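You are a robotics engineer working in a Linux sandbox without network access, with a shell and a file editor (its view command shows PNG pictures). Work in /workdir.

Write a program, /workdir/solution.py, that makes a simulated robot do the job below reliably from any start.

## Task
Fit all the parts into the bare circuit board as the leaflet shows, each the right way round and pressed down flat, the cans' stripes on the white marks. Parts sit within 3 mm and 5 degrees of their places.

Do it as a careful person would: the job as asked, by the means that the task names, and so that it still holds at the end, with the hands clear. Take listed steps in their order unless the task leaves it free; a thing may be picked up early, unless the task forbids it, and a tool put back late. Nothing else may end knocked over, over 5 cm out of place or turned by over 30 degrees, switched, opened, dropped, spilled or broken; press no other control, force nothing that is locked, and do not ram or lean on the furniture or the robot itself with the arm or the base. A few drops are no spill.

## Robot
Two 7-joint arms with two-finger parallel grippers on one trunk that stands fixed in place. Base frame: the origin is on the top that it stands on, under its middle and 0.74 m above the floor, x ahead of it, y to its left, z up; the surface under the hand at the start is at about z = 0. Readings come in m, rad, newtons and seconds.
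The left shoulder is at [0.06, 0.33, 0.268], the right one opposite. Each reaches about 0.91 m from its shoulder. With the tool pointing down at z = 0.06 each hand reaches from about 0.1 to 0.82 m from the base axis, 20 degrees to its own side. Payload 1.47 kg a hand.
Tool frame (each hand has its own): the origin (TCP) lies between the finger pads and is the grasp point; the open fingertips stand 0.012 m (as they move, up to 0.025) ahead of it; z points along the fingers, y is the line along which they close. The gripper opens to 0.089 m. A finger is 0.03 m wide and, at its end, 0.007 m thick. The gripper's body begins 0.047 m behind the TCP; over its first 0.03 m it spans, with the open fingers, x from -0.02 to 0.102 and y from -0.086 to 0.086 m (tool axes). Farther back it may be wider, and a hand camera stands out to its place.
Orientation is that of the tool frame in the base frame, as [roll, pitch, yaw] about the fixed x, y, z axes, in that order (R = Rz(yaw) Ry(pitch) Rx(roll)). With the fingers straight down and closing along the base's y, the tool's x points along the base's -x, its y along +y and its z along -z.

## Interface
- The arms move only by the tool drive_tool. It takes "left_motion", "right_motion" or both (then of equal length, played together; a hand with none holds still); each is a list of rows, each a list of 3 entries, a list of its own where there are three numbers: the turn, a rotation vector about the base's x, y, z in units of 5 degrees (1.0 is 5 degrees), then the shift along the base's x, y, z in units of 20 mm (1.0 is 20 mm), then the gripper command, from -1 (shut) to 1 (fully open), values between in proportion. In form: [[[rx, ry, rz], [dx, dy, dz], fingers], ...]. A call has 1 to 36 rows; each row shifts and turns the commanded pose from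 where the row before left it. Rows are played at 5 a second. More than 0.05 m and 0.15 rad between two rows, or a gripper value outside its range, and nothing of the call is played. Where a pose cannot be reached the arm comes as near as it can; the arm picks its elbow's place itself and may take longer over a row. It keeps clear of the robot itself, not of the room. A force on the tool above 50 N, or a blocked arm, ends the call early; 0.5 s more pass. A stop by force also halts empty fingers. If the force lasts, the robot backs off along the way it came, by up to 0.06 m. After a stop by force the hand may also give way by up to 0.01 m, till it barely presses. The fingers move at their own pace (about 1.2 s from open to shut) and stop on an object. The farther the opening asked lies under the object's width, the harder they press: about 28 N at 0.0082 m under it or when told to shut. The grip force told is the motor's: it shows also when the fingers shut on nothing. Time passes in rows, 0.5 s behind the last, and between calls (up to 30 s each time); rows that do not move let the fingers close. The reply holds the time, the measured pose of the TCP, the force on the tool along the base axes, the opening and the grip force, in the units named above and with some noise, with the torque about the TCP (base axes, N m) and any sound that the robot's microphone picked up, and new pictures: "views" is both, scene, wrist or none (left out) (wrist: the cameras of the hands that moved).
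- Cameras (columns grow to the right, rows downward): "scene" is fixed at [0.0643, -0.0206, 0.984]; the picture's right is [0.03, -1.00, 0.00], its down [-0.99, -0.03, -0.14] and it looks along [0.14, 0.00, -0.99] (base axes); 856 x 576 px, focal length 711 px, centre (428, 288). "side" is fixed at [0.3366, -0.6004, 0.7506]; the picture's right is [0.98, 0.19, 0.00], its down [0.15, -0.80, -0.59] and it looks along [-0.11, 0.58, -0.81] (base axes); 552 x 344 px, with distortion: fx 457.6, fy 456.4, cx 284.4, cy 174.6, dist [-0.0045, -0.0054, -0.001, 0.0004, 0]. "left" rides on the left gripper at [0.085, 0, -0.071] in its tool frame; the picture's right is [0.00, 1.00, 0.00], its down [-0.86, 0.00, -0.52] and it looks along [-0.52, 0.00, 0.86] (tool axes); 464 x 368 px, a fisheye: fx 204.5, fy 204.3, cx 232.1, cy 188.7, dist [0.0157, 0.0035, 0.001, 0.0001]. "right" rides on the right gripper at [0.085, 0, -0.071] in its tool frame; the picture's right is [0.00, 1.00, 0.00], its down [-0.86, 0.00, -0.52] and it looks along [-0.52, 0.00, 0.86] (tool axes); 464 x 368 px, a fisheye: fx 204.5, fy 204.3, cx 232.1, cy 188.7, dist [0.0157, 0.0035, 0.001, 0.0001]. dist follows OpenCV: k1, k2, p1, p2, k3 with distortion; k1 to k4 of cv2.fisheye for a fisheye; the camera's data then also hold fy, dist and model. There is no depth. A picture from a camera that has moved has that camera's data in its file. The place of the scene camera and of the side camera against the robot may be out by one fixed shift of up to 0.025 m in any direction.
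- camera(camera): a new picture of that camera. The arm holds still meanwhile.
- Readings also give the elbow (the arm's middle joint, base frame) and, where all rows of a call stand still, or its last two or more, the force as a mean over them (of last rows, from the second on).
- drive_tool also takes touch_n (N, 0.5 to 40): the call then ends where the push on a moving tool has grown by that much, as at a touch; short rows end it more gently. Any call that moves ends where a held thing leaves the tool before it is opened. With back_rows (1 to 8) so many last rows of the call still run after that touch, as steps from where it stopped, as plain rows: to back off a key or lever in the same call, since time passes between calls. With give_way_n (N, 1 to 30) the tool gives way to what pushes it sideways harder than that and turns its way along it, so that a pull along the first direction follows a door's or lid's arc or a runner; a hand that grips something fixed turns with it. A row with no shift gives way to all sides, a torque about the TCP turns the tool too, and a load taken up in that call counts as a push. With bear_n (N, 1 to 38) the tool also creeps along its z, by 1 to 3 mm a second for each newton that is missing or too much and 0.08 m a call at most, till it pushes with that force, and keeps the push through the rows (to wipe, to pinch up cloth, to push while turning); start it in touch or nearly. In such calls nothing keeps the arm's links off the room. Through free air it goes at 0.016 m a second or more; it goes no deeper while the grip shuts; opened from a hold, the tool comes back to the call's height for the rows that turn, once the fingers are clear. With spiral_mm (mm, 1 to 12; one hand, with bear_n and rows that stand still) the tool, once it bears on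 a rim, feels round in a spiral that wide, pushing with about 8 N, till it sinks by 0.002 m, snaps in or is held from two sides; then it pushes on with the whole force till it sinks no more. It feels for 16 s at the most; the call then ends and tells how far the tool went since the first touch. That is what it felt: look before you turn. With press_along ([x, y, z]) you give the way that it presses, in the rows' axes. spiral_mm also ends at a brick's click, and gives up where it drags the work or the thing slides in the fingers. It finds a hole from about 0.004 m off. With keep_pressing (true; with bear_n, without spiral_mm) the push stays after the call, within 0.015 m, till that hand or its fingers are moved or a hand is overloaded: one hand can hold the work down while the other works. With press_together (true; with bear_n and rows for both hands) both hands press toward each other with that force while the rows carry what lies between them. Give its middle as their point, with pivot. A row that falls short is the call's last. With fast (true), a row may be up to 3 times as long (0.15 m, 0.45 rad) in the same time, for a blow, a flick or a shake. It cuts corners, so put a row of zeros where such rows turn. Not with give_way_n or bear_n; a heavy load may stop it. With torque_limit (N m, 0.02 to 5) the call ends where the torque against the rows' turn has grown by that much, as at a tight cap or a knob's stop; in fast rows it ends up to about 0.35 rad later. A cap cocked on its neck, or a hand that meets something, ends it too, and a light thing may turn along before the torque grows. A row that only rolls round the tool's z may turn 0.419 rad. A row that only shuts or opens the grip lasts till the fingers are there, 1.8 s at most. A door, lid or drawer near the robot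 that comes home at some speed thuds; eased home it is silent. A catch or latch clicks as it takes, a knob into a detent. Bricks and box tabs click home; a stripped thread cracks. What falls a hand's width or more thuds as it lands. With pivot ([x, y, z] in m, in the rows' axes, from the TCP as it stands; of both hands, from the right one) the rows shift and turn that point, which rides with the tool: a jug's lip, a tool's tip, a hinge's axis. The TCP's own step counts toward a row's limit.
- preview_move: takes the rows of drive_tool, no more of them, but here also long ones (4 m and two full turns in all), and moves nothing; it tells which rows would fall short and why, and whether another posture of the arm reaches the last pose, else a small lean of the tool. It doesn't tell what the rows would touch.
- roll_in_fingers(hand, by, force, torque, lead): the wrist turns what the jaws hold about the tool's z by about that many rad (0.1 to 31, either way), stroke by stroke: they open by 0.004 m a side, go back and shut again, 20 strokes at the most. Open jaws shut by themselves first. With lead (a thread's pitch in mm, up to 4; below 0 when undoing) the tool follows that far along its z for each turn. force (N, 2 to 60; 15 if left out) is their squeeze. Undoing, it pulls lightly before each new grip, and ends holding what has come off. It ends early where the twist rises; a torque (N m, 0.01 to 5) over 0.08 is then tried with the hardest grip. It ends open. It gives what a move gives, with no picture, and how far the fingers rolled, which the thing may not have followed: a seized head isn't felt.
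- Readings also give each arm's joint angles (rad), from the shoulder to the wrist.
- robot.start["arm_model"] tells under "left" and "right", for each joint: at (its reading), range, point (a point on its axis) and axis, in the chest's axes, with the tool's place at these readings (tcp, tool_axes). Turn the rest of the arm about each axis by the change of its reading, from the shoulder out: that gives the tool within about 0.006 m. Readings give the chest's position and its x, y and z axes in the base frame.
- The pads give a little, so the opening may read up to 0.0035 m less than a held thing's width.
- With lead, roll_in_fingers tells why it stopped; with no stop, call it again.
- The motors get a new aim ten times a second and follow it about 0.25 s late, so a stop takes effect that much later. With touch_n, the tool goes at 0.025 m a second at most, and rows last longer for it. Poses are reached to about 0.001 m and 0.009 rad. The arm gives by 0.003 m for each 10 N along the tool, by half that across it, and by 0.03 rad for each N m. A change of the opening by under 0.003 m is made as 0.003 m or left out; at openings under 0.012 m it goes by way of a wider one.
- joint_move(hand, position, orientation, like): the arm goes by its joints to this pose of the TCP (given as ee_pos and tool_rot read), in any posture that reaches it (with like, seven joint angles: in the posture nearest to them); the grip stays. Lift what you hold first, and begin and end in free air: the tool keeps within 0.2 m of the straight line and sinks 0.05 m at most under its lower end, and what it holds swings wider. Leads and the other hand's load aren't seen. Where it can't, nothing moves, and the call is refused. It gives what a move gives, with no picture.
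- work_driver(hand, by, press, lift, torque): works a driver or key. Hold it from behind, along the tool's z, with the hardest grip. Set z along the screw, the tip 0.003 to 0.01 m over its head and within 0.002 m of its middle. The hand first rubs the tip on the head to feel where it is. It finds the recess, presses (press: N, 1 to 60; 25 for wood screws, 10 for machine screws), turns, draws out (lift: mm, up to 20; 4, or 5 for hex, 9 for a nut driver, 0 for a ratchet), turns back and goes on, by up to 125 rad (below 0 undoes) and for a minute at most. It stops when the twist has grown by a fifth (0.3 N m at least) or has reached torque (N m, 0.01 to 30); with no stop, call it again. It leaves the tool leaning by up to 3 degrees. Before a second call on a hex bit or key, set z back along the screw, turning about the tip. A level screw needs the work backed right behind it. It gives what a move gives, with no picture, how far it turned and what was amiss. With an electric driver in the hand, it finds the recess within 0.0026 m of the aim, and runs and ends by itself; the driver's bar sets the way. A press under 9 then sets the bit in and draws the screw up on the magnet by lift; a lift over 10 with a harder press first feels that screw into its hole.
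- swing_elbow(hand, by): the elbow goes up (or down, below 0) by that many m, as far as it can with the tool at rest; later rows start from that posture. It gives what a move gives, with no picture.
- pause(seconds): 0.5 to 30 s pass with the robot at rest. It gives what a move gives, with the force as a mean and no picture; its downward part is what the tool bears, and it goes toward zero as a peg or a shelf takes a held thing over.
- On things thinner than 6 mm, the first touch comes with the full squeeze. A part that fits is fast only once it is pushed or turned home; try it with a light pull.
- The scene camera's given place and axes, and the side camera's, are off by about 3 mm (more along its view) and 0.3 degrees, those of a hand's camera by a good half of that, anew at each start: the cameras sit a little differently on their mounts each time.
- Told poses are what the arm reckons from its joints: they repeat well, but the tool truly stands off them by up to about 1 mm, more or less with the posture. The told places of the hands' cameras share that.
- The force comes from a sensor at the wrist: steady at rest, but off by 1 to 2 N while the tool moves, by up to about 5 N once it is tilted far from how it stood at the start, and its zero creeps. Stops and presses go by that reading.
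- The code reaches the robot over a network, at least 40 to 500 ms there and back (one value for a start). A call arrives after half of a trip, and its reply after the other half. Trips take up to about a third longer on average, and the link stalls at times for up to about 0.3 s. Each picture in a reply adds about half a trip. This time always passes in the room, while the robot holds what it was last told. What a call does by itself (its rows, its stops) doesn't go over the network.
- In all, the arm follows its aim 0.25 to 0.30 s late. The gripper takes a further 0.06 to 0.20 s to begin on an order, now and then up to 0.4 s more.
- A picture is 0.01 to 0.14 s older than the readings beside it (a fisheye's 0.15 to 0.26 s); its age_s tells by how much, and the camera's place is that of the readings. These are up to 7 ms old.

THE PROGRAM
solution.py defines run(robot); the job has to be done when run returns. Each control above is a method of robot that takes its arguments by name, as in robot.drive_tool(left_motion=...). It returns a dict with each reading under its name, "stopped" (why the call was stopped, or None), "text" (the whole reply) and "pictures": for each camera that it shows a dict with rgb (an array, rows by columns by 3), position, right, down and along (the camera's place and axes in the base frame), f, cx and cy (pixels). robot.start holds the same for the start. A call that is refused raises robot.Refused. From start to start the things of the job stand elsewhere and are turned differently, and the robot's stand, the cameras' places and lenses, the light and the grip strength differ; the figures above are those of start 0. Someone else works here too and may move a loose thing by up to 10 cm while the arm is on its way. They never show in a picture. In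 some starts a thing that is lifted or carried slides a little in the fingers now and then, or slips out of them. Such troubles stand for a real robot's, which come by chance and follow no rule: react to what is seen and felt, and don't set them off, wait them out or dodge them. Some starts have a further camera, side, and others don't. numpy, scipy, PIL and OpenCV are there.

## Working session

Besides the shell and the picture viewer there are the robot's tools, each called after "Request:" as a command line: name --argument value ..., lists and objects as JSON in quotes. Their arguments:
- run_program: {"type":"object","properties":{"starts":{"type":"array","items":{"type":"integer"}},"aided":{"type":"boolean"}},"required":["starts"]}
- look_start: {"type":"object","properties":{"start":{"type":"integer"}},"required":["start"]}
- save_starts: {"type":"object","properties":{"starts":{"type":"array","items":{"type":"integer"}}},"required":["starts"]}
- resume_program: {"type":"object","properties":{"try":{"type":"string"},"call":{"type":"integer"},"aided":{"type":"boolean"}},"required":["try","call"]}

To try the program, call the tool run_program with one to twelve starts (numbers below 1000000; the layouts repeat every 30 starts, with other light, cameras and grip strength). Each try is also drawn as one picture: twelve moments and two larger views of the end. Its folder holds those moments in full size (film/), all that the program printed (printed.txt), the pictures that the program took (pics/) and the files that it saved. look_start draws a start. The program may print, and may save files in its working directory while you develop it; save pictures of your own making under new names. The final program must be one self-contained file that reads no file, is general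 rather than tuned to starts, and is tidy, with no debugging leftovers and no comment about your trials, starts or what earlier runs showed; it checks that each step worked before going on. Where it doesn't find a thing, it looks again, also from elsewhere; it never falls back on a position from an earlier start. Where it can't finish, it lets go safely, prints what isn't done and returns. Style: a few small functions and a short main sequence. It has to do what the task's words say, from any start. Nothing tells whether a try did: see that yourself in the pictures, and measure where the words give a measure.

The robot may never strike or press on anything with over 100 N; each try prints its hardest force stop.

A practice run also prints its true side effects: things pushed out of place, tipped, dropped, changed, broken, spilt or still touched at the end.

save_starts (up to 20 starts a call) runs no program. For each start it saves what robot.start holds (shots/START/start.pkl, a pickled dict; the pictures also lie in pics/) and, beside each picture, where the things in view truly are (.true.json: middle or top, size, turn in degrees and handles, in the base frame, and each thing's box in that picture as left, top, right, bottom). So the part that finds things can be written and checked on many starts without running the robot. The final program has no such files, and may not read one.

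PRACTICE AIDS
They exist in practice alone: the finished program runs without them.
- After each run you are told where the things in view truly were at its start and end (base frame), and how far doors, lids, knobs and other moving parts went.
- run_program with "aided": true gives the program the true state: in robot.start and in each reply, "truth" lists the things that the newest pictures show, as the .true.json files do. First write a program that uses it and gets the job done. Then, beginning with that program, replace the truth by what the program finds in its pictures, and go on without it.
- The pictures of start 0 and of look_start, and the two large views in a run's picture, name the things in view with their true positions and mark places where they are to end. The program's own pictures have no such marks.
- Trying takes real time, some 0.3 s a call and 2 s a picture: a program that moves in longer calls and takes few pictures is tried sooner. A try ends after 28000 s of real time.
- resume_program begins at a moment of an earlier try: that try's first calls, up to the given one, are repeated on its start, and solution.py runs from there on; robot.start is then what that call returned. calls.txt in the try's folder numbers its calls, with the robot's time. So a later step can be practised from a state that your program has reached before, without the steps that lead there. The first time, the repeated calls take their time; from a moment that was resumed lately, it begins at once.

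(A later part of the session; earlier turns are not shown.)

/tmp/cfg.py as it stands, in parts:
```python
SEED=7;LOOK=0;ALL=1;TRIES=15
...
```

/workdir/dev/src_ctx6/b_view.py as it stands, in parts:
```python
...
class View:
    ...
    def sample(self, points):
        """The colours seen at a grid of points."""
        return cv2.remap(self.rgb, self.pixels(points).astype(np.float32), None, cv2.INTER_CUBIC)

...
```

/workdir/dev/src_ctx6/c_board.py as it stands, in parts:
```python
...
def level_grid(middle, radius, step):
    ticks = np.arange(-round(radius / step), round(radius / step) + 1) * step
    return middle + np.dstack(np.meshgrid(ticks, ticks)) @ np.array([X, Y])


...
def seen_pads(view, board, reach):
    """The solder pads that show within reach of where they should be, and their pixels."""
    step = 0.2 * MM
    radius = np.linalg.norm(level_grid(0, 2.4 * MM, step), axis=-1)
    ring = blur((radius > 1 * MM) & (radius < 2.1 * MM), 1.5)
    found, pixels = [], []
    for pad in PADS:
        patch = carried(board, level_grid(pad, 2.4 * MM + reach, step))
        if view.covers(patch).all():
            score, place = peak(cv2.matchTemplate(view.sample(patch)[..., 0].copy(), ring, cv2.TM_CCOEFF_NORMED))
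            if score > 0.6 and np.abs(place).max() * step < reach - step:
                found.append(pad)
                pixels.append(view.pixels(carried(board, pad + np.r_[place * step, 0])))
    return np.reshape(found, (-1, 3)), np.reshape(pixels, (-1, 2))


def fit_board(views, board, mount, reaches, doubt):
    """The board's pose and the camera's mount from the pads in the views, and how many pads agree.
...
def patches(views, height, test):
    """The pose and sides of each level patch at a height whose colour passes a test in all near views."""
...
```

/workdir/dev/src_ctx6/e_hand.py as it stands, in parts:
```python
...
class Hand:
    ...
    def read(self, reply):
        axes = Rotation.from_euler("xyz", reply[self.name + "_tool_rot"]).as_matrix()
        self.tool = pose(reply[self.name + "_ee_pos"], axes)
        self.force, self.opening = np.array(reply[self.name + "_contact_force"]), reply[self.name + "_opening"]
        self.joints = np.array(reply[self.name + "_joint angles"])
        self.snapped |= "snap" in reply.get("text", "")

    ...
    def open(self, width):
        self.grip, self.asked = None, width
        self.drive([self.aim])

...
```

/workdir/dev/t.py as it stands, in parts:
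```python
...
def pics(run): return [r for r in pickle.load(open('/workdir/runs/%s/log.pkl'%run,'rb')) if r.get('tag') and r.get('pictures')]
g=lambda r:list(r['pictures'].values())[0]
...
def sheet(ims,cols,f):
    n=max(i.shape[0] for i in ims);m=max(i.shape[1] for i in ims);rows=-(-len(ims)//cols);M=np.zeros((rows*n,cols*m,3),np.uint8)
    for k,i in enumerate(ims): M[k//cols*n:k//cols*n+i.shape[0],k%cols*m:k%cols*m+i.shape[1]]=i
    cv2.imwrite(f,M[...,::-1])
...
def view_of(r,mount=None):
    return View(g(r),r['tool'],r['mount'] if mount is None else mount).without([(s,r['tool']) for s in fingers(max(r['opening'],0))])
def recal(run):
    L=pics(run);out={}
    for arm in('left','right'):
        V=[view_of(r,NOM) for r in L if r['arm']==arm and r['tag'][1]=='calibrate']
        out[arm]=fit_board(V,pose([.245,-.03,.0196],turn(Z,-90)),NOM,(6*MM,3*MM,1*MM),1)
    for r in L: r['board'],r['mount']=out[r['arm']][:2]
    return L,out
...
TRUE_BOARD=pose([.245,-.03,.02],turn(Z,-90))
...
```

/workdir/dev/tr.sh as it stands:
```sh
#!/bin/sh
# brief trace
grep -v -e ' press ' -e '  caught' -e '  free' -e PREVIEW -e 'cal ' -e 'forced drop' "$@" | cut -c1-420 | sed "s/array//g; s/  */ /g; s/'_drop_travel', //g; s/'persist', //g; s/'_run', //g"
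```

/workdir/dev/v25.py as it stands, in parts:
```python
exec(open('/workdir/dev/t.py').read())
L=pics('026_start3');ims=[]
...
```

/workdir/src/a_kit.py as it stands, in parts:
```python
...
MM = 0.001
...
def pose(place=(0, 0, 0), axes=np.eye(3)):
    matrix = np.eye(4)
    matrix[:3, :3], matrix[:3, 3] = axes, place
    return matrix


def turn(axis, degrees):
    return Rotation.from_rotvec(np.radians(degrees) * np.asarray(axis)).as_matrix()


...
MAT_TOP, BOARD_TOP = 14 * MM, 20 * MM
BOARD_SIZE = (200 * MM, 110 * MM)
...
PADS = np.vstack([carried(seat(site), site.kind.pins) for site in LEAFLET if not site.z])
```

Request:
run_program --starts '[27,28,29,1,10,12,13,16]' --aided true

```text
start 27: the program ran to its end; ended at 7533 s after 4193 calls; force stops 4, the hardest at 70 N; side effects: none; picture: runs/038_start27/film.png
truly, at the start (base frame, m): round buzzer middle [0.198, 0.163, 0.016], turned -90.0 degrees; blue relay middle [0.198, -0.223, 0.019], turned -90.0 degrees; green terminal connector middle [0.198, 0.287, 0.02], turned -90.0 degrees; small transformer middle [0.198, 0.225, 0.02], turned -90.0 degrees; red film capacitor middle [0.198, -0.285, 0.021], turned -90.0 degrees; red film capacitor middle [0.198, -0.347, 0.021], turned -90.0 degrees; orange blade fuse middle [0.26, 0.287, 0.017], turned -90.0 degrees; orange blade fuse middle [0.26, 0.225, 0.017], turned -90.0 degrees; black can capacitor middle [0.322, 0.287, 0.024], turned -90.0 degrees; black can capacitor middle [0.322, 0.225, 0.024], turned -90.0 degrees; black can capacitor middle [0.26, 0.163, 0.024], turned -90.0 degrees; green control card middle [0.259, -0.223, 0.025], turned -90.0 degrees; heat sink middle [0.323, -0.232, 0.03], turned -90.0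 degrees; heat sink middle [0.323, -0.338, 0.03], turned -90.0 degrees; copper ring inductor middle [0.26, -0.291, 0.03], turned -90.0 degrees; brown can capacitor middle [0.26, -0.347, 0.031], turned -90.0 degrees
truly, at the end (base frame, m): round buzzer middle [0.217, -0.004, 0.023], turned -90.0 degrees; blue relay middle [0.207, -0.112, 0.025], turned -90.0 degrees; green terminal connector middle [0.24, 0.208, 0.026], turned 1.0 degrees; small transformer middle [0.207, 0.022, 0.026], turned -90.0 degrees; red film capacitor middle [0.226, -0.076, 0.027], turned -90.0 degrees; red film capacitor middle [0.203, -0.076, 0.027], turned -90.0 degrees; orange blade fuse middle [0.253, 0.054, 0.031], turned -90.0 degrees; orange blade fuse middle [0.236, 0.26, 0.016], turned 92.0 degrees; black can capacitor middle [0.236, 0.022, 0.031], turned -90.0 degrees; black can capacitor middle [0.26, 0.022, 0.031], turned -90.0 degrees; black can capacitor middle [0.286, 0.022, 0.031], turned -90.0 degrees; green control card middle [0.202, -0.034, 0.032], turned -90.0 degrees; heat sink middle [0.323, -0.232, 0.03], turned -90.0 degrees; heat sink middle [0.29, -0.026, 0.037], turned -90.0 degrees; copper ring inductor middle [0.249, -0.114, 0.036], turned -90.0 degrees; brown can capacitor middle [0.255, -0.076, 0.037], turned -90.0 degrees
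J1: forced drop
J1: the part has to be laid in the open first
J1: the right hand did not get where it was sent
J1: the right hand did not get where it was sent
J1: the right hand did not get where it was sent
J1: the right hand did not get where it was sent
J1: the right hand did not get where it was sent
J1: the right hand did not get where it was sent
J1: the right hand did not get where it was sent
J1: the right hand did not get where it was sent
J1: the right hand did not get where it was sent
J1: the part was not found
J1: the part was not found
J1: the part was not found
J1: the part was not found
F1: forced drop
F1: the part has to be laid in the open first
F1: the part slipped out of the fingers
F1: the part was not found
F1: the part was not found
F1: the part was not found
F1: the part was not found
F1: the part was not found
F1: the part was not found
F1: the part was not found
F1: the part was not found
F1: the part was not found
F1: the part was not found
F1: the part was not found
F1: the part was not found
Q1: forced drop
Q2: the fingers did not close on the part as planned
Q2: the fingers did not close on the part as planned
Q2: no pins were felt under the part
Q2: the part was not found
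Q2: the part was not found
Q2: the part was not found
Q2: the part was not found
Q2: the part was not found
Q2: the part was not found
Q2: the part was not found
Q2: the part was not found
Q2: the part was not found
Q2: the part was not found
Q2: the part was not found
Q2: the part was not found
T1: forced drop
tilts 13 {'C3': 3, 'C2': 3, 'C1': 2, 'Q1': 4}
J1:0drop F1:0drop F2:1top C2:2 Q1:1drop Q2:3 C4:2 T1:1drop cpu 4295

start 28: the program ran to its end; ended at 1561 s after 948 calls; force stops 0; side effects: none; picture: runs/038_start28/film.png
truly, at the start (base frame, m): round buzzer middle [0.198, 0.163, 0.016], turned -90.0 degrees; blue relay middle [0.198, -0.223, 0.019], turned -90.0 degrees; green terminal connector middle [0.198, 0.287, 0.02], turned -90.0 degrees; small transformer middle [0.198, 0.225, 0.02], turned -90.0 degrees; red film capacitor middle [0.198, -0.285, 0.021], turned -90.0 degrees; red film capacitor middle [0.198, -0.347, 0.021], turned -90.0 degrees; orange blade fuse middle [0.26, 0.287, 0.017], turned -90.0 degrees; orange blade fuse middle [0.26, 0.225, 0.017], turned -90.0 degrees; black can capacitor middle [0.322, 0.287, 0.024], turned -90.0 degrees; black can capacitor middle [0.322, 0.225, 0.024], turned -90.0 degrees; black can capacitor middle [0.26, 0.163, 0.024], turned -90.0 degrees; green control card middle [0.259, -0.223, 0.025], turned -90.0 degrees; heat sink middle [0.323, -0.232, 0.03], turned -90.0 degrees; heat sink middle [0.323, -0.338, 0.03], turned -90.0 degrees; copper ring inductor middle [0.26, -0.291, 0.03], turned -90.0 degrees; brown can capacitor middle [0.26, -0.347, 0.031], turned -90.0 degrees
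truly, at the end (base frame, m): round buzzer middle [0.217, -0.004, 0.022], turned -90.0 degrees; blue relay middle [0.207, -0.112, 0.025], turned -90.0 degrees; green terminal connector middle [0.207, 0.054, 0.026], turned -90.0 degrees; small transformer middle [0.207, 0.022, 0.026], turned -90.0 degrees; red film capacitor middle [0.226, -0.076, 0.027], turned -90.0 degrees; red film capacitor middle [0.203, -0.076, 0.028], turned -90.0 degrees; orange blade fuse middle [0.253, 0.054, 0.031], turned -90.0 degrees; orange blade fuse middle [0.279, 0.054, 0.031], turned -90.0 degrees; black can capacitor middle [0.261, 0.022, 0.03], turned -90.0 degrees; black can capacitor middle [0.237, 0.022, 0.03], turned -90.0 degrees; black can capacitor middle [0.285, 0.022, 0.03], turned -90.0 degrees; green control card middle [0.202, -0.034, 0.031], turned -90.0 degrees; heat sink middle [0.289, -0.094, 0.036], turned -90.0 degrees; heat sink middle [0.289, -0.026, 0.036], turned -90.0 degrees; copper ring inductor middle [0.249, -0.114, 0.036], turned -90.0 degrees; brown can capacitor middle [0.255, -0.076, 0.037], turned -90.0 degrees
T2: forced drop
C1: forced drop
U1: forced drop
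L1: forced drop
L1: the part has to be laid in the open first
tilts 16 {}
T2:1drop C5:2 C6:2 F1:1top F2:1top C1:1drop U1:1drop L1:2drop cpu 396

start 29: the program ran to its end; ended at 2681 s after 1289 calls; force stops 0; side effects: none; picture: runs/038_start29/film.png
truly, at the start (base frame, m): round buzzer middle [0.198, 0.163, 0.016], turned -90.0 degrees; blue relay middle [0.198, -0.223, 0.019], turned -90.0 degrees; green terminal connector middle [0.198, 0.287, 0.02], turned -90.0 degrees; small transformer middle [0.198, 0.225, 0.02], turned -90.0 degrees; red film capacitor middle [0.198, -0.285, 0.021], turned -90.0 degrees; red film capacitor middle [0.198, -0.347, 0.021], turned -90.0 degrees; orange blade fuse middle [0.26, 0.287, 0.017], turned -90.0 degrees; orange blade fuse middle [0.26, 0.225, 0.017], turned -90.0 degrees; black can capacitor middle [0.322, 0.287, 0.024], turned -90.0 degrees; black can capacitor middle [0.322, 0.225, 0.024], turned -90.0 degrees; black can capacitor middle [0.26, 0.163, 0.024], turned -90.0 degrees; green control card middle [0.259, -0.223, 0.025], turned -90.0 degrees; heat sink middle [0.323, -0.232, 0.03], turned -90.0 degrees; heat sink middle [0.323, -0.338, 0.03], turned -90.0 degrees; copper ring inductor middle [0.26, -0.291, 0.03], turned -90.0 degrees; brown can capacitor middle [0.26, -0.347, 0.031], turned -90.0 degrees
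truly, at the end (base frame, m): round buzzer middle [0.217, -0.004, 0.022], turned -90.0 degrees; blue relay middle [0.207, -0.112, 0.025], turned -90.0 degrees; green terminal connector middle [0.207, 0.054, 0.026], turned -90.0 degrees; small transformer middle [0.207, 0.022, 0.026], turned -90.0 degrees; red film capacitor middle [0.226, -0.076, 0.027], turned -90.0 degrees; red film capacitor middle [0.203, -0.076, 0.027], turned -90.0 degrees; orange blade fuse middle [0.253, 0.054, 0.031], turned -90.0 degrees; orange blade fuse middle [0.279, 0.054, 0.031], turned -90.0 degrees; black can capacitor middle [0.237, 0.022, 0.03], turned -90.0 degrees; black can capacitor middle [0.261, 0.022, 0.031], turned -90.0 degrees; black can capacitor middle [0.285, 0.022, 0.03], turned -90.0 degrees; green control card middle [0.202, -0.034, 0.031], turned -90.0 degrees; heat sink middle [0.289, -0.094, 0.036], turned -90.0 degrees; heat sink middle [0.289, -0.026, 0.036], turned -90.0 degrees; copper ring inductor middle [0.249, -0.114, 0.036], turned -90.0 degrees; brown can capacitor middle [0.255, -0.076, 0.037], turned -90.0 degrees
K1: forced drop
F2: forced drop
F2: the part has to be laid in the open first
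F2: the part slipped out of the fingers
Q2: forced drop
Q2: the right hand did not get where it was sent
Q2: the right hand did not get where it was sent
Q2: the right hand did not get where it was sent
Q2: the right hand did not get where it was sent
Q2: the right hand did not get where it was sent
Q2: the right hand did not get where it was sent
Q2: the right hand did not get where it was sent
C4: forced drop
C4: the left hand did not get where it was sent
tilts 16 {}
K1:1drop C6:2 F2:1drop U1:2 Q2:1drop C4:3drop,swing cpu 1895

start 1: the program crashed; ended at 220 s after 143 calls; force stops 0; side effects: none; picture: runs/038_start1/film.png
truly, at the start (base frame, m): round buzzer middle [0.198, 0.163, 0.016], turned -90.0 degrees; blue relay middle [0.198, -0.223, 0.019], turned -90.0 degrees; green terminal connector middle [0.198, 0.287, 0.02], turned -90.0 degrees; small transformer middle [0.198, 0.225, 0.02], turned -90.0 degrees; red film capacitor middle [0.198, -0.285, 0.021], turned -90.0 degrees; red film capacitor middle [0.198, -0.347, 0.021], turned -90.0 degrees; orange blade fuse middle [0.26, 0.287, 0.017], turned -90.0 degrees; orange blade fuse middle [0.26, 0.225, 0.017], turned -90.0 degrees; black can capacitor middle [0.322, 0.287, 0.024], turned -90.0 degrees; black can capacitor middle [0.322, 0.225, 0.024], turned -90.0 degrees; black can capacitor middle [0.26, 0.163, 0.024], turned -90.0 degrees; green control card middle [0.259, -0.223, 0.025], turned -90.0 degrees; heat sink middle [0.323, -0.232, 0.03], turned -90.0 degrees; heat sink middle [0.323, -0.338, 0.03], turned -90.0 degrees; copper ring inductor middle [0.26, -0.291, 0.03], turned -90.0 degrees; brown can capacitor middle [0.26, -0.347, 0.031], turned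 -90.0 degrees
truly, at the end (base frame, m): round buzzer middle [0.198, 0.163, 0.016], turned -90.0 degrees; blue relay middle [0.198, -0.223, 0.019], turned -90.0 degrees; green terminal connector middle [0.198, 0.287, 0.02], turned -90.0 degrees; small transformer middle [0.198, 0.225, 0.02], turned -90.0 degrees; red film capacitor middle [0.198, -0.285, 0.021], turned -90.0 degrees; red film capacitor middle [0.198, -0.347, 0.021], turned -90.0 degrees; orange blade fuse middle [0.26, 0.287, 0.017], turned -90.0 degrees; orange blade fuse middle [0.26, 0.225, 0.017], turned -90.0 degrees; black can capacitor middle [0.322, 0.287, 0.024], turned -90.0 degrees; black can capacitor middle [0.322, 0.225, 0.024], turned -90.0 degrees; black can capacitor middle [0.26, 0.163, 0.024], turned -90.0 degrees; green control card middle [0.259, -0.223, 0.025], turned -90.0 degrees; heat sink middle [0.323, -0.232, 0.03], turned -90.0 degrees; heat sink middle [0.323, -0.338, 0.03], turned -90.0 degrees; copper ring inductor middle [0.26, -0.291, 0.03], turned -90.0 degrees; brown can capacitor middle [0.26, -0.347, 0.031], turned -90.0 degrees
survey: the board was not found
tilts 0 {}
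survey:0 cpu 6
Traceback (most recent call last):
  File "solution.py", line 1618, in run
    try: _run(spy)
         ~~~~^^^^^
  File "solution.py", line 1650, in _run
    if s.name in DROP or ALL: persist(b,s.name,TRIES,_look_only if LOOK else fit,s)
                              ~~~~~~~^^^^^^^^^^^^^^^^^^^^^^^^^^^^^^^^^^^^^^^^^^^^^^
  File "solution.py", line 1559, in w
    r=f(*a,**k)
  File "solution.py", line 1529, in persist
    step(bench, *arguments)
    ~~~~^^^^^^^^^^^^^^^^^^^
  File "solution.py", line 1514, in fit
    hand, frame = search(bench, site.kind)
                  ~~~~~~^^^^^^^^^^^^^^^^^^
  File "solution.py", line 1360, in search
    for sighting in sightings(bench, kind):
                    ~~~~~~~~~^^^^^^^^^^^^^
  File "solution.py", line 1353, in sightings
    yield inspect(bench, kind, spot)
          ~~~~~~~^^^^^^^^^^^^^^^^^^^
  File "solution.py", line 1318, in inspect
    rings = {hand: ring_of_looks(bench, hand, spot) for hand in bench.hands}
                   ~~~~~~~~~~~~~^^^^^^^^^^^^^^^^^^^
  File "solution.py", line 1309, in ring_of_looks
    tools, obstacles = [], bench.obstacles(hand)
                           ~~~~~~~~~~~~~~~^^^^^^
  File "solution.py", line 972, in obstacles
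    return [*self.parts(hand), *self.ground(hand), self.leaflet(hand)]
                                                   ~~~~~~~~~~~~^^^^^^
  File "solution.py", line 968, in leaflet
    edge = max(carried(frame, solid.corners)[:, 0].max() for solid, frame in self.ground(hand)[1:])
  File "solution.py", line 968, in <genexpr>
    edge = max(carried(frame, solid.corners)[:, 0].max() for solid, frame in self.ground(hand)[1:])
               ~~~~~~~^^^^^^^^^^^^^^^^^^^^^^
  File "solution.py", line 51, in carried
    return np.asarray(points) @ frame[:3, :3].T + frame[:3, 3]
                                ~~~~~^^^^^^^^
TypeError: 'NoneType' object is not subscriptable

start 10: the program ran to its end; ended at 6023 s after 3187 calls; force stops 0; side effects: none; picture: runs/038_start10/film.png
truly, at the start (base frame, m): round buzzer middle [0.198, 0.163, 0.016], turned -90.0 degrees; blue relay middle [0.198, -0.223, 0.019], turned -90.0 degrees; green terminal connector middle [0.198, 0.287, 0.02], turned -90.0 degrees; small transformer middle [0.198, 0.225, 0.02], turned -90.0 degrees; red film capacitor middle [0.198, -0.285, 0.021], turned -90.0 degrees; red film capacitor middle [0.198, -0.347, 0.021], turned -90.0 degrees; orange blade fuse middle [0.26, 0.287, 0.017], turned -90.0 degrees; orange blade fuse middle [0.26, 0.225, 0.017], turned -90.0 degrees; black can capacitor middle [0.322, 0.287, 0.024], turned -90.0 degrees; black can capacitor middle [0.322, 0.225, 0.024], turned -90.0 degrees; black can capacitor middle [0.26, 0.163, 0.024], turned -90.0 degrees; green control card middle [0.259, -0.223, 0.025], turned -90.0 degrees; heat sink middle [0.323, -0.232, 0.03], turned -90.0 degrees; heat sink middle [0.323, -0.338, 0.03], turned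 -90.0 degrees; copper ring inductor middle [0.26, -0.291, 0.03], turned -90.0 degrees; brown can capacitor middle [0.26, -0.347, 0.031], turned -90.0 degrees
truly, at the end (base frame, m): round buzzer middle [0.217, -0.004, 0.022], turned -90.0 degrees; blue relay middle [0.207, -0.112, 0.025], turned -90.0 degrees; green terminal connector middle [0.207, 0.054, 0.026], turned -90.0 degrees; small transformer middle [0.207, 0.022, 0.026], turned -90.0 degrees; red film capacitor middle [0.226, -0.076, 0.027], turned -90.0 degrees; red film capacitor middle [0.203, -0.076, 0.027], turned -90.0 degrees; orange blade fuse middle [0.253, 0.053, 0.034], turned -90.0 degrees; orange blade fuse middle [0.279, 0.054, 0.031], turned -90.0 degrees; black can capacitor middle [0.247, 0.014, 0.028], turned -154.0 degrees; black can capacitor middle [0.263, 0.021, 0.032], turned -90.0 degrees; black can capacitor middle [0.285, 0.022, 0.03], turned -90.0 degrees; green control card middle [0.172, -0.195, 0.02], turned -177.0 degrees; heat sink middle [0.289, -0.094, 0.036], turned -90.0 degrees; heat sink middle [0.289, -0.026, 0.036], turned -90.0 degrees; copper ring inductor middle [0.249, -0.114, 0.036], turned 90.0 degrees; brown can capacitor middle [0.255, -0.076, 0.037], turned -90.0 degrees
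C5: forced drop
U1: forced drop
U1: the fingers did not close on the part as planned
U1: the fingers did not close on the part as planned
U1: the part was not found
U1: the part was not found
U1: the part was not found
U1: the part was not found
U1: the part was not found
U1: the fingers did not close on the part as planned
U1: the part was not found
U1: the part was not found
U1: no grip is in reach
U1: the part was not found
U1: the part was not found
U1: the part was not found
Q1: forced drop
Q1: the part has to be laid in the open first
L1: forced drop
tilts 14 {'C5': 2, 'F2': 10, 'C2': 9}
C5:1drop F1:2top U1:0drop Q1:1drop C4:2 L1:2drop cpu 2313

start 12: the program ran to its end; ended at 1786 s after 1053 calls; force stops 1, the hardest at 50 N; side effects: none; picture: runs/038_start12/film.png
truly, at the start (base frame, m): round buzzer middle [0.198, 0.163, 0.016], turned -90.0 degrees; blue relay middle [0.198, -0.223, 0.019], turned -90.0 degrees; green terminal connector middle [0.198, 0.287, 0.02], turned -90.0 degrees; small transformer middle [0.198, 0.225, 0.02], turned -90.0 degrees; red film capacitor middle [0.198, -0.285, 0.021], turned -90.0 degrees; red film capacitor middle [0.198, -0.347, 0.021], turned -90.0 degrees; orange blade fuse middle [0.26, 0.287, 0.017], turned -90.0 degrees; orange blade fuse middle [0.26, 0.225, 0.017], turned -90.0 degrees; black can capacitor middle [0.322, 0.287, 0.024], turned -90.0 degrees; black can capacitor middle [0.322, 0.225, 0.024], turned -90.0 degrees; black can capacitor middle [0.26, 0.163, 0.024], turned -90.0 degrees; green control card middle [0.259, -0.223, 0.025], turned -90.0 degrees; heat sink middle [0.323, -0.232, 0.03], turned -90.0 degrees; heat sink middle [0.323, -0.338, 0.03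], turned -90.0 degrees; copper ring inductor middle [0.26, -0.291, 0.03], turned -90.0 degrees; brown can capacitor middle [0.26, -0.347, 0.031], turned -90.0 degrees
truly, at the end (base frame, m): round buzzer middle [0.217, -0.004, 0.022], turned -90.0 degrees; blue relay middle [0.207, -0.112, 0.025], turned -90.0 degrees; green terminal connector middle [0.207, 0.054, 0.026], turned -90.0 degrees; small transformer middle [0.207, 0.022, 0.026], turned -90.0 degrees; red film capacitor middle [0.203, -0.076, 0.027], turned -90.0 degrees; red film capacitor middle [0.226, -0.076, 0.027], turned -90.0 degrees; orange blade fuse middle [0.253, 0.054, 0.031], turned -90.0 degrees; orange blade fuse middle [0.279, 0.054, 0.031], turned -90.0 degrees; black can capacitor middle [0.238, 0.022, 0.03], turned -90.0 degrees; black can capacitor middle [0.261, 0.022, 0.03], turned -90.0 degrees; black can capacitor middle [0.285, 0.022, 0.03], turned -90.0 degrees; green control card middle [0.202, -0.034, 0.031], turned -90.0 degrees; heat sink middle [0.289, -0.094, 0.036], turned -90.0 degrees; heat sink middle [0.289, -0.026, 0.036], turned -90.0 degrees; copper ring inductor middle [0.249, -0.114, 0.036], turned -90.0 degrees; brown can capacitor middle [0.255, -0.076, 0.037], turned -90.0 degrees
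J1: forced drop
C3: forced drop
Q2: forced drop
Q2: the part has to be laid in the open first
T1: forced drop
T1: the part has to be laid in the open first
tilts 16 {'C3': 2}
J1:1drop C5:2 F1:3top C3:1drop Q2:1drop C4:2 T1:1drop cpu 836

start 13: the program ran to its end; ended at 5747 s after 2913 calls; force stops 0; side effects: none; picture: runs/038_start13/film.png
truly, at the start (base frame, m): round buzzer middle [0.198, 0.163, 0.016], turned -90.0 degrees; blue relay middle [0.198, -0.223, 0.019], turned -90.0 degrees; green terminal connector middle [0.198, 0.287, 0.02], turned -90.0 degrees; small transformer middle [0.198, 0.225, 0.02], turned -90.0 degrees; red film capacitor middle [0.198, -0.285, 0.021], turned -90.0 degrees; red film capacitor middle [0.198, -0.347, 0.021], turned -90.0 degrees; orange blade fuse middle [0.26, 0.287, 0.017], turned -90.0 degrees; orange blade fuse middle [0.26, 0.225, 0.017], turned -90.0 degrees; black can capacitor middle [0.322, 0.287, 0.024], turned -90.0 degrees; black can capacitor middle [0.322, 0.225, 0.024], turned -90.0 degrees; black can capacitor middle [0.26, 0.163, 0.024], turned -90.0 degrees; green control card middle [0.259, -0.223, 0.025], turned -90.0 degrees; heat sink middle [0.323, -0.232, 0.03], turned -90.0 degrees; heat sink middle [0.323, -0.338, 0.03], turned -90.0 degrees; copper ring inductor middle [0.26, -0.291, 0.03], turned -90.0 degrees; brown can capacitor middle [0.26, -0.347, 0.031], turned -90.0 degrees
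truly, at the end (base frame, m): round buzzer middle [0.065, 0.046, 0.006], turned -157.0 degrees; blue relay middle [0.207, -0.112, 0.025], turned -90.0 degrees; green terminal connector middle [0.207, 0.054, 0.026], turned -90.0 degrees; small transformer middle [0.207, 0.022, 0.027], turned -90.0 degrees; red film capacitor middle [0.203, -0.076, 0.027], turned -90.0 degrees; red film capacitor middle [0.226, -0.076, 0.027], turned -90.0 degrees; orange blade fuse middle [0.253, 0.054, 0.031], turned -90.0 degrees; orange blade fuse middle [0.279, 0.054, 0.031], turned -90.0 degrees; black can capacitor middle [0.237, 0.022, 0.03], turned -90.0 degrees; black can capacitor middle [0.261, 0.022, 0.03], turned -90.0 degrees; black can capacitor middle [0.285, 0.022, 0.03], turned -90.0 degrees; green control card middle [0.202, -0.034, 0.032], turned -90.0 degrees; heat sink middle [0.289, -0.094, 0.036], turned -90.0 degrees; heat sink middle [0.289, -0.026, 0.036], turned -90.0 degrees; copper ring inductor middle [0.249, -0.114, 0.036], turned 90.0 degrees; brown can capacitor middle [0.255, -0.076, 0.037], turned -90.0 degrees
BZ: forced drop
BZ: the part was not found
BZ: the part was not found
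BZ: the part was not found
BZ: the part was not found
BZ: the part was not found
BZ: the part was not found
BZ: the part was not found
BZ: the part was not found
BZ: the part was not found
BZ: the part was not found
BZ: the part was not found
BZ: the part was not found
BZ: the part was not found
BZ: the part was not found
F1: forced drop
F1: the part was not found
F1: the part was not found
F1: the part was not found
F1: the part was not found
F1: the part has to be laid in the open first
C4: forced drop
C4: the part has to be laid in the open first
L1: forced drop
tilts 15 {'C5': 2}
BZ:0drop F1:1drop,top C1:2 C4:1drop L1:1drop cpu 730

start 16: the program ran to its end; ended at 2223 s after 1143 calls; force stops 0; side effects: none; picture: runs/038_start16/film.png
truly, at the start (base frame, m): round buzzer middle [0.198, 0.163, 0.016], turned -90.0 degrees; blue relay middle [0.198, -0.223, 0.019], turned -90.0 degrees; green terminal connector middle [0.198, 0.287, 0.02], turned -90.0 degrees; small transformer middle [0.198, 0.225, 0.02], turned -90.0 degrees; red film capacitor middle [0.198, -0.285, 0.021], turned -90.0 degrees; red film capacitor middle [0.198, -0.347, 0.021], turned -90.0 degrees; orange blade fuse middle [0.26, 0.287, 0.017], turned -90.0 degrees; orange blade fuse middle [0.26, 0.225, 0.017], turned -90.0 degrees; black can capacitor middle [0.322, 0.287, 0.024], turned -90.0 degrees; black can capacitor middle [0.322, 0.225, 0.024], turned -90.0 degrees; black can capacitor middle [0.26, 0.163, 0.024], turned -90.0 degrees; green control card middle [0.259, -0.223, 0.025], turned -90.0 degrees; heat sink middle [0.323, -0.232, 0.03], turned -90.0 degrees; heat sink middle [0.323, -0.338, 0.03], turned -90.0 degrees; copper ring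 inductor middle [0.26, -0.291, 0.03], turned -90.0 degrees; brown can capacitor middle [0.26, -0.347, 0.031], turned -90.0 degrees
truly, at the end (base frame, m): round buzzer middle [0.217, -0.004, 0.022], turned -90.0 degrees; blue relay middle [0.207, -0.112, 0.025], turned -90.0 degrees; green terminal connector middle [0.207, 0.054, 0.026], turned -90.0 degrees; small transformer middle [0.207, 0.022, 0.026], turned -90.0 degrees; red film capacitor middle [0.226, -0.076, 0.027], turned -90.0 degrees; red film capacitor middle [0.203, -0.076, 0.027], turned -90.0 degrees; orange blade fuse middle [0.253, 0.054, 0.031], turned 90.0 degrees; orange blade fuse middle [0.279, 0.054, 0.031], turned -90.0 degrees; black can capacitor middle [0.237, 0.022, 0.03], turned -90.0 degrees; black can capacitor middle [0.261, 0.022, 0.03], turned -90.0 degrees; black can capacitor middle [0.285, 0.022, 0.03], turned -90.0 degrees; green control card middle [0.202, -0.034, 0.031], turned -90.0 degrees; heat sink middle [0.289, -0.094, 0.036], turned -90.0 degrees; heat sink middle [0.289, -0.026, 0.036], turned -90.0 degrees; copper ring inductor middle [0.249, -0.114, 0.036], turned -90.0 degrees; brown can capacitor middle [0.255, -0.076, 0.037], turned -90.0 degrees
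T2: forced drop
F2: forced drop
U1: forced drop
U1: the fingers did not close on the part as planned
U1: the fingers did not close on the part as planned
U1: the fingers did not close on the part as planned
U1: the fingers did not close on the part as planned
U1: the part has to be laid in the open first
C4: forced drop
C4: the part has to be laid in the open first
tilts 16 {}
T2:1drop F1:1top F2:1drop U1:1drop C4:1drop cpu 701
```

```bash
cd /workdir
export OMP_NUM_THREADS=1 OPENBLAS_NUM_THREADS=1; ls -la runs/038*/log.pkl; head -5 runs/038_start1/trace.txt | cut -c1-200; cat > /tmp/a.py <<'E'
exec(open('/workdir/dev/t.py').read())
L=[r for r in pics('038_start1') if r['tag'][1]=='calibrate'];print([(r['arm'],r['n']) for r in L])
for r in L[-4:]:
    v=view_of(r);print([(np.round(s*1000),np.round(f[:2,3]*1000)) for f,s in patches([v],BOARD_TOP,lambda r,g,b:(g>1.2*b)&(g>1.5*r)) if s.min()>.01], np.median(v.sample(level_grid(np.array([.245,-.03,.02]),.04,.002)).reshape(-1,3),0))
sheet([g(r)['rgb'] for r in (L[0],L[-4])],2,'/workdir/v/a.png')
E
python3 /tmp/a.py
```

```text
-rw-r--r-- 1 agent agent  18553555 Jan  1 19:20 runs/038_start1/log.pkl
-rw-r--r-- 1 agent agent 321727165 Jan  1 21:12 runs/038_start10/log.pkl
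-rw-r--r-- 1 agent agent  55167495 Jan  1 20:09 runs/038_start12/log.pkl
-rw-r--r-- 1 agent agent 283570829 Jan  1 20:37 runs/038_start13/log.pkl
-rw-r--r-- 1 agent agent  67542217 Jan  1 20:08 runs/038_start16/log.pkl
-rw-r--r-- 1 agent agent 442889200 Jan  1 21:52 runs/038_start27/log.pkl
-rw-r--r-- 1 agent agent  47433621 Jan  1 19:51 runs/038_start28/log.pkl
-rw-r--r-- 1 agent agent  78369421 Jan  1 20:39 runs/038_start29/log.pkl
[   0] ===== survey call 0
[  33] cal right [244.9 -30.1  20.7][0.  0.1 0. ] [ 85.3  -0.3 -71.6]
[  86] TROUBLE the board was not found  [] ['_run', 'persist', 'survey', 'calibrate']
[  86] ===== K1 call 53
[ 104] spots []
[('right', 4), ('right', 7), ('right', 10), ('right', 13), ('right', 16), ('right', 19), ('right', 22), ('left', 44), ('left', 47), ('left', 50), ('left', 53)]
[(array([196., 105.]), array([243., -31.]))] [24.45 90.85 61.  ]
[(array([189., 105.]), array([243., -26.]))] [ 29.1  106.67  73.02]
[(array([198., 106.]), array([244., -30.]))] [22.66 69.87 49.3 ]
[(array([198., 106.]), array([242., -30.]))] [37.89 91.44 66.6 ]
```

View /workdir/v/a.png

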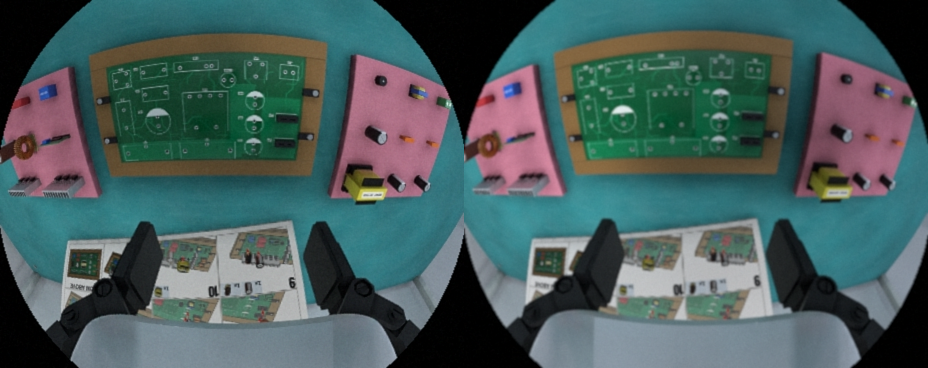

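```bash
cd /workdir; export OMP_NUM_THREADS=1 OPENBLAS_NUM_THREADS=1; cat > dev/calset.py <<'E'
# collect calibration + survey views of many starts in one small file each
import pickle,sys,os
for run in sys.argv[1:]:
    out='/workdir/dev/cal/%s.pkl'%os.path.basename(run)
    if not os.path.exists(out):
        L=[r for r in pickle.load(open(run+'/log.pkl','rb')) if r.get('tag') and r['tag'][0]=='survey']
        pickle.dump(L,open(out,'wb'));del L
E
mkdir -p dev/cal; python3 dev/calset.py runs/037_start* runs/038_start*; cat > /tmp/a.py <<'E'
exec(open('/workdir/dev/t.py').read())
for f in sorted(glob.glob('/workdir/dev/cal/*.pkl')):
    L=[r for r in pickle.load(open(f,'rb')) if r['tag'][1]=='calibrate'];out=[]
    for arm in('right','left'):
        R=[r for r in L if r['arm']==arm];r=R[0];v=view_of(r)
        for frame,sides in patches([v],BOARD_TOP,lambda r,g,b:(g>1.2*b)&(g>1.5*r)):
            if np.abs(sides-BOARD_SIZE).max()<12*MM:
                out.append((arm[0],[fit_board([v],frame@pose(axes=turn(Z,h)),r['mount'],(4*MM,2*MM),.01)[2] for h in(0,180)]))
        if len(R)==7: out.append(fit_board([view_of(r) for r in R],TRUE_BOARD,r['mount'],(6*MM,3*MM,1*MM),1)[2])
    print(f[-14:],out)
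print(len(PADS))
E
python3 /tmp/a.py
```

```text
37_start11.pkl [('r', [0, 30]), 198, ('l', [0, 30]), 205]
37_start14.pkl [('r', [0, 30]), 202, ('l', [3, 31]), 205]
37_start15.pkl [('r', [1, 13]), 148, ('l', [0, 29]), 204]
37_start18.pkl [('r', [0, 30]), 191, ('l', [0, 31]), 213]
37_start22.pkl [('r', [0, 29]), 203, ('l', [0, 29]), 191]
37_start23.pkl [('r', [0, 26]), 182, ('l', [1, 28]), 200]
37_start24.pkl [('r', [0, 30]), 198, ('l', [0, 31]), 201]
37_start25.pkl [('r', [1, 19]), 166, ('l', [1, 31]), 176]
37_start26.pkl [('r', [0, 31]), 203, ('l', [0, 28]), 199]
037_start3.pkl [('r', [0, 30]), 207, ('l', [0, 28]), 193]
038_start1.pkl [('r', [0, 30]), 197, ('l', [0, 9])]
38_start10.pkl [('r', [1, 29]), 196, ('l', [0, 28]), 196]
38_start12.pkl [('r', [0, 30]), 197, ('l', [1, 29]), 197]
38_start13.pkl [('r', [0, 22]), 175, ('l', [0, 28]), 203]
38_start16.pkl [('r', [0, 28]), 206, ('l', [2, 30]), 200]
38_start27.pkl [('r', [0, 29]), 192, ('l', [1, 31]), 215]
38_start28.pkl [('r', [0, 30]), 196, ('l', [2, 23]), 182]
38_start29.pkl [('r', [0, 24]), 182, ('l', [0, 27]), 193]
39
```

```bash
cd /workdir; export OMP_NUM_THREADS=1 OPENBLAS_NUM_THREADS=1; cat > /tmp/a.py <<'E'
exec(open('/workdir/dev/t.py').read())
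src=open('/workdir/src/c_board.py').read()
D={f[-14:-4]:[r for r in pickle.load(open(f,'rb')) if r['tag'][1]=='calibrate'] for f in sorted(glob.glob('/workdir/dev/cal/*.pkl'))}
for sg in (1.5,2.5,3.5):
    exec(src.replace('(radius < 2.1 * MM), 1.5)','(radius < 2.1 * MM), %s)'%sg));A=[];B=[];C=[];W=[]
    for k,L in D.items():
      for arm in('right','left'):
        R=[r for r in L if r['arm']==arm];r=R[0];v=view_of(r)
        for frame,sides in patches([v],BOARD_TOP,lambda r,g,b:(g>1.2*b)&(g>1.5*r)):
            if np.abs(sides-BOARD_SIZE).max()<12*MM:
                c=sorted(fit_board([v],frame@pose(axes=turn(Z,h)),r['mount'],(4*MM,2*MM),.01)[2] for h in(0,180));A.append(c[1]);W.append(c[0])
        if len(R)==7:
            b,m,n=fit_board([view_of(r) for r in R],TRUE_BOARD,r['mount'],(6*MM,3*MM,1*MM),1);B.append(n);C.append(np.r_[b[:3,3],m[:3,3]]*1000)
    C=np.array(C);C0=C if sg==1.5 else C0
    print(sg,sorted(A)[:6],max(W),sorted(B)[:5],C.mean(0),C.std(0),np.abs(C-C0).max(0))
E
python3 /tmp/a.py
```

```text
1.5 [9, 13, 19, 22, 23, 24] 3 [148, 166, 175, 176, 182] [244.99 -30.07  20.25  84.77   0.41 -71.21] [0.33 0.36 0.36 1.76 0.93 2.06] [0. 0. 0. 0. 0. 0.]
2.5 [27, 28, 28, 28, 29, 29] 3 [185, 196, 196, 198, 198] [244.99 -30.07  20.25  84.77   0.41 -71.21] [0.33 0.35 0.37 1.77 0.93 2.05] [0.01 0.02 0.08 0.15 0.11 0.11]
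3.5 [29, 29, 29, 29, 29, 29] 4 [180, 194, 195, 196, 196] [244.99 -30.06  20.26  84.77   0.41 -71.22] [0.33 0.35 0.37 1.77 0.93 2.05] [0.03 0.02 0.13 0.24 0.11 0.18]
```

```bash
cd /workdir; p(){ sed -n "/===== $2 call/,/===== $3 call/p" runs/038_start$1/trace.txt | sh dev/tr.sh | sed "s/the commanded pose.*//; s/the force on the tool changed.*/touch/" | cut -c1-${4:-235}; }; p 27 J1 T2 420 | head -24;  p 29 Q2 C4 420 | head -16
```

```text
[ 228] ===== J1 call 139
[ 228] choose right [(0.12, 'r', 257, 16, '*'), (0.17, 'r', 257, 16), (0.44, 'l', 197, 16)] 0.12
[ 236] confirm [198.6 287.5 14.4][ 0. 0. -0.1] -> [198.1 286.7 14.1][-0. 0. 0.]
[ 246] closed 16.0 16.1 [ 0.2 0. -0.7] [-0.8 0. 0.7] 
[ 250] DROPPED at [206.5 53.5 129.8]
[ 272] spots [[239.0, 70.0, 25.0]]
[ 311] lying 6 1.13 (([239.2, 71. , 27.2]), 'z', ([-83.7, 54.6, 1.4]), 'x', ([-52.6, -81.3, 24.9])) [('green termin', -123.0, 89, [242.0, 70.0, 28.0])]
[ 311] choose right [(1.17, 'r', 279, 16, '*'), (1.17, 'r', 99, 16), (1.2, 'l', 201, 16)] 1.17
[ 352] closed 16.0 16.1 [-0.5 0. 0.1] [-1.3 -0.1 0.6] 
[ 353] TROUBLE the part has to be laid in the open first [] ['fit', 'take_lying']
[ 353] choose right [(0.2, 'r', 292, 16, '*'), (0.2, 'r', 202, 16), (0.2, 'r', 112, 16)] 0.2
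[ 361] STOPPED 196 stopped in row 16 (right hand): the force on the tool passed its limit at 50 N (the readings are from after the stop); 
[ 361] TROUBLE the right hand did not get where it was sent [('[ 1.1 -0.3 16.2][-0.4 0.3 -0. ]', ([ 324. , -224.7, 63.4]), 292, ([ 0.7, -0.4, -0.4, 2.9, -0.2, 0.6, 2.1]), ["right joints allow a turn about the tool's z of: [1.047, -5.76]", 'stops so far: 1, the hardest at 50 N', 'stopped in row 16 (right hand): the force on the tool passed its limit at 50 N (the readings are from after the stop); the 
[ 361] choose right [(0.2, 'r', 292, 16), (0.2, 'r', 202, 16, '*'), (0.2, 'r', 112, 16)] 0.2
[ 371] TROUBLE the right hand did not get where it was sent [('[ 3.5 0.8 14.6][-0.1 0.1 -0.2]', ([ 324.5, -224.2, 63.4]), 202, ([ 1. , -0.4, -0.7, 2.9, -0.5, 0.7, 0.7]), ["right joints allow a turn about the tool's z of: [2.618, -4.363]", 'stops so far: 1, the hardest at 50 N'])] ['free_hands', 'lay_down', 'travel', 'move']
[ 371] choose right [(0.2, 'r', 292, 16), (0.2, 'r', 202, 16), (0.2, 'r', 112, 16, '*')] 0.2
[ 380] TROUBLE the right hand did not get where it was sent [('[1.9 0.4 9.9][0.2 0. 0. ]', ([ 324. , -223.8, 63.4]), 112, ([ 1.4, -0.6, -1.1, 2.8, -0.8, 0.8, -0.6]), ["right joints allow a turn about the tool's z of: [4.189, -2.793]", 'stops so far: 1, the hardest at 50 N'])] ['free_hands', 'lay_down', 'travel', 'move']
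[ 380] choose right [(0.2, 'r', 292, 16), (0.2, 'r', 202, 16), (0.2, 'r', 112, 16)] 0.33
[ 395] TROUBLE the right hand did not get where it was sent [('[ 1.3 -0.9 7.5][-0.1 0.2 -0. ]', ([ 324. , -254.7, 63.4]), 286, ([ 1.1, -0.5, -0.9, 2.9, -0.6, 0.7, 2.3]), ["right joints allow a turn about the tool's z of: [1.92, -5.76]", 'stops so far: 1, the hardest at 50 N'])] ['free_hands', 'lay_down', 'travel', 'move']
[ 395] choose right [(0.2, 'r', 292, 16), (0.2, 'r', 202, 16), (0.2, 'r', 112, 16)] 0.33
[ 403] STOPPED 208 stopped in row 18 (right hand): the force on the tool passed its limit at 50 N (the readings are from after the stop); 
[ 403] TROUBLE the right hand did not get where it was sent [('[-0.5 -1.2 14. ][-0.3 0.6 0.1]', ([ 324.5, -254.3, 63.4]), 196, ([ 1.3, -0.8, -1.2, 2.8, -1. , 1. , 1. ]), ["right joints allow a turn about the tool's z of: [3.491, -4.189]", 'stops so far: 2, the hardest at 50 N', 'stopped in row 18 (right hand): the force on the tool passed its limit at 50 N (the readings are from after the stop); the
[ 403] choose right [(0.2, 'r', 292, 16), (0.2, 'r', 202, 16), (0.2, 'r', 112, 16)] 0.33
[ 412] TROUBLE the right hand did not get where it was sent [('[ 1.7 -0.4 6. ][-0.1 0. -0.1]', ([ 324. , -253.8, 63.4]), 106, ([ 1.5, -1.2, -1.3, 2.8, -1.2, 1.3, -0.4]), ["right joints allow a turn about the tool's z of: [5.061, -2.618]", 'stops so far: 2, the hardest at 50 N'])] ['free_hands', 'lay_down', 'travel', 'move']
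[1278] ===== Q2 call 693
[1278] choose right [(0.0, 'r', 110, 12, '*'), (0.01, 'l', 155, 12), (0.03, 'r', 110, 12)] 0.0
[1286] confirm [ 323.1 -231.9 14.5][0. 0. 0.1] -> [ 322.5 -232. 14.1][ 0. -0. 0.2]
[1301] closed 12.0 12.0 [-0.9 0. -0.5] [-0.5 1.3 0.3] 
[1304] DROPPED at [291.6 -91.9 129.9]
[1323] spots [[357.0, -154.0, 8.0]]
[1371] lying 6 1.81 (([ 356.5, -154.2, 8.3]), 'z', ([ 98.9, -14.6, -0. ]), 'x', ([-14.6, -98.9, 0. ])) [('heat sink', -99.0, 90, [354.0, -154.0, 8.0])]
[1417] choose right [(2.0, 'r', 41, 56, '*'), (2.07, 'l', 51, 56), (2.24, 'r', 41, 56)] 2.0
[1427] STOPPED 754 stopped in row 2 (right hand): touch
[1427] TROUBLE the right hand did not get where it was sent [('[0.1 0.8 8.1][-0.2 0.1 -0.2]', ([ 340. , -151.7, 26.7]), 41, ([ 1.4, -0. , -0.8, 2.7, -0.1, 0.4, -2.4]), ["right joints allow a turn about the tool's z of: [5.411, -0.698]", "stopped in row 2 (right hand): touch
[1467] lying 6 1.81 (([ 356.5, -154.4, 8.5]), 'z', ([ 98.9, -14.6, -0. ]), 'x', ([-14.6, -98.9, 0. ])) [('heat sink', -99.0, 90, [354.0, -154.0, 8.0])]
[1513] choose right [(2.05, 'r', 41, 56, '*'), (2.14, 'l', 51, 56), (2.31, 'r', 41, 56)] 2.05
[1522] STOPPED 789 stopped in row 2 (right hand): touch
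[1522] TROUBLE the right hand did not get where it was sent [('[0.4 0.9 7.8][-0.1 -0.1 0.2]', ([ 340.1, -151.8, 26.9]), 41, ([ 1.4, -0. , -0.8, 2.7, -0.1, 0.4, -2.4]), ["right joints allow a turn about the tool's z of: [5.411, -0.698]", "stopped in row 2 (right hand): touch
[1566] lying 6 1.81 (([ 356.6, -154.3, 8.3]), 'z', ([ 98.9, -14.5, -0. ]), 'x', ([-14.5, -98.9, 0. ])) [('heat sink', -99.0, 90, [354.0, -154.0, 8.0])]
[1611] choose right [(2.05, 'r', 41, 56, '*'), (2.13, 'l', 51, 56), (2.29, 'r', 41, 56)] 2.05
```

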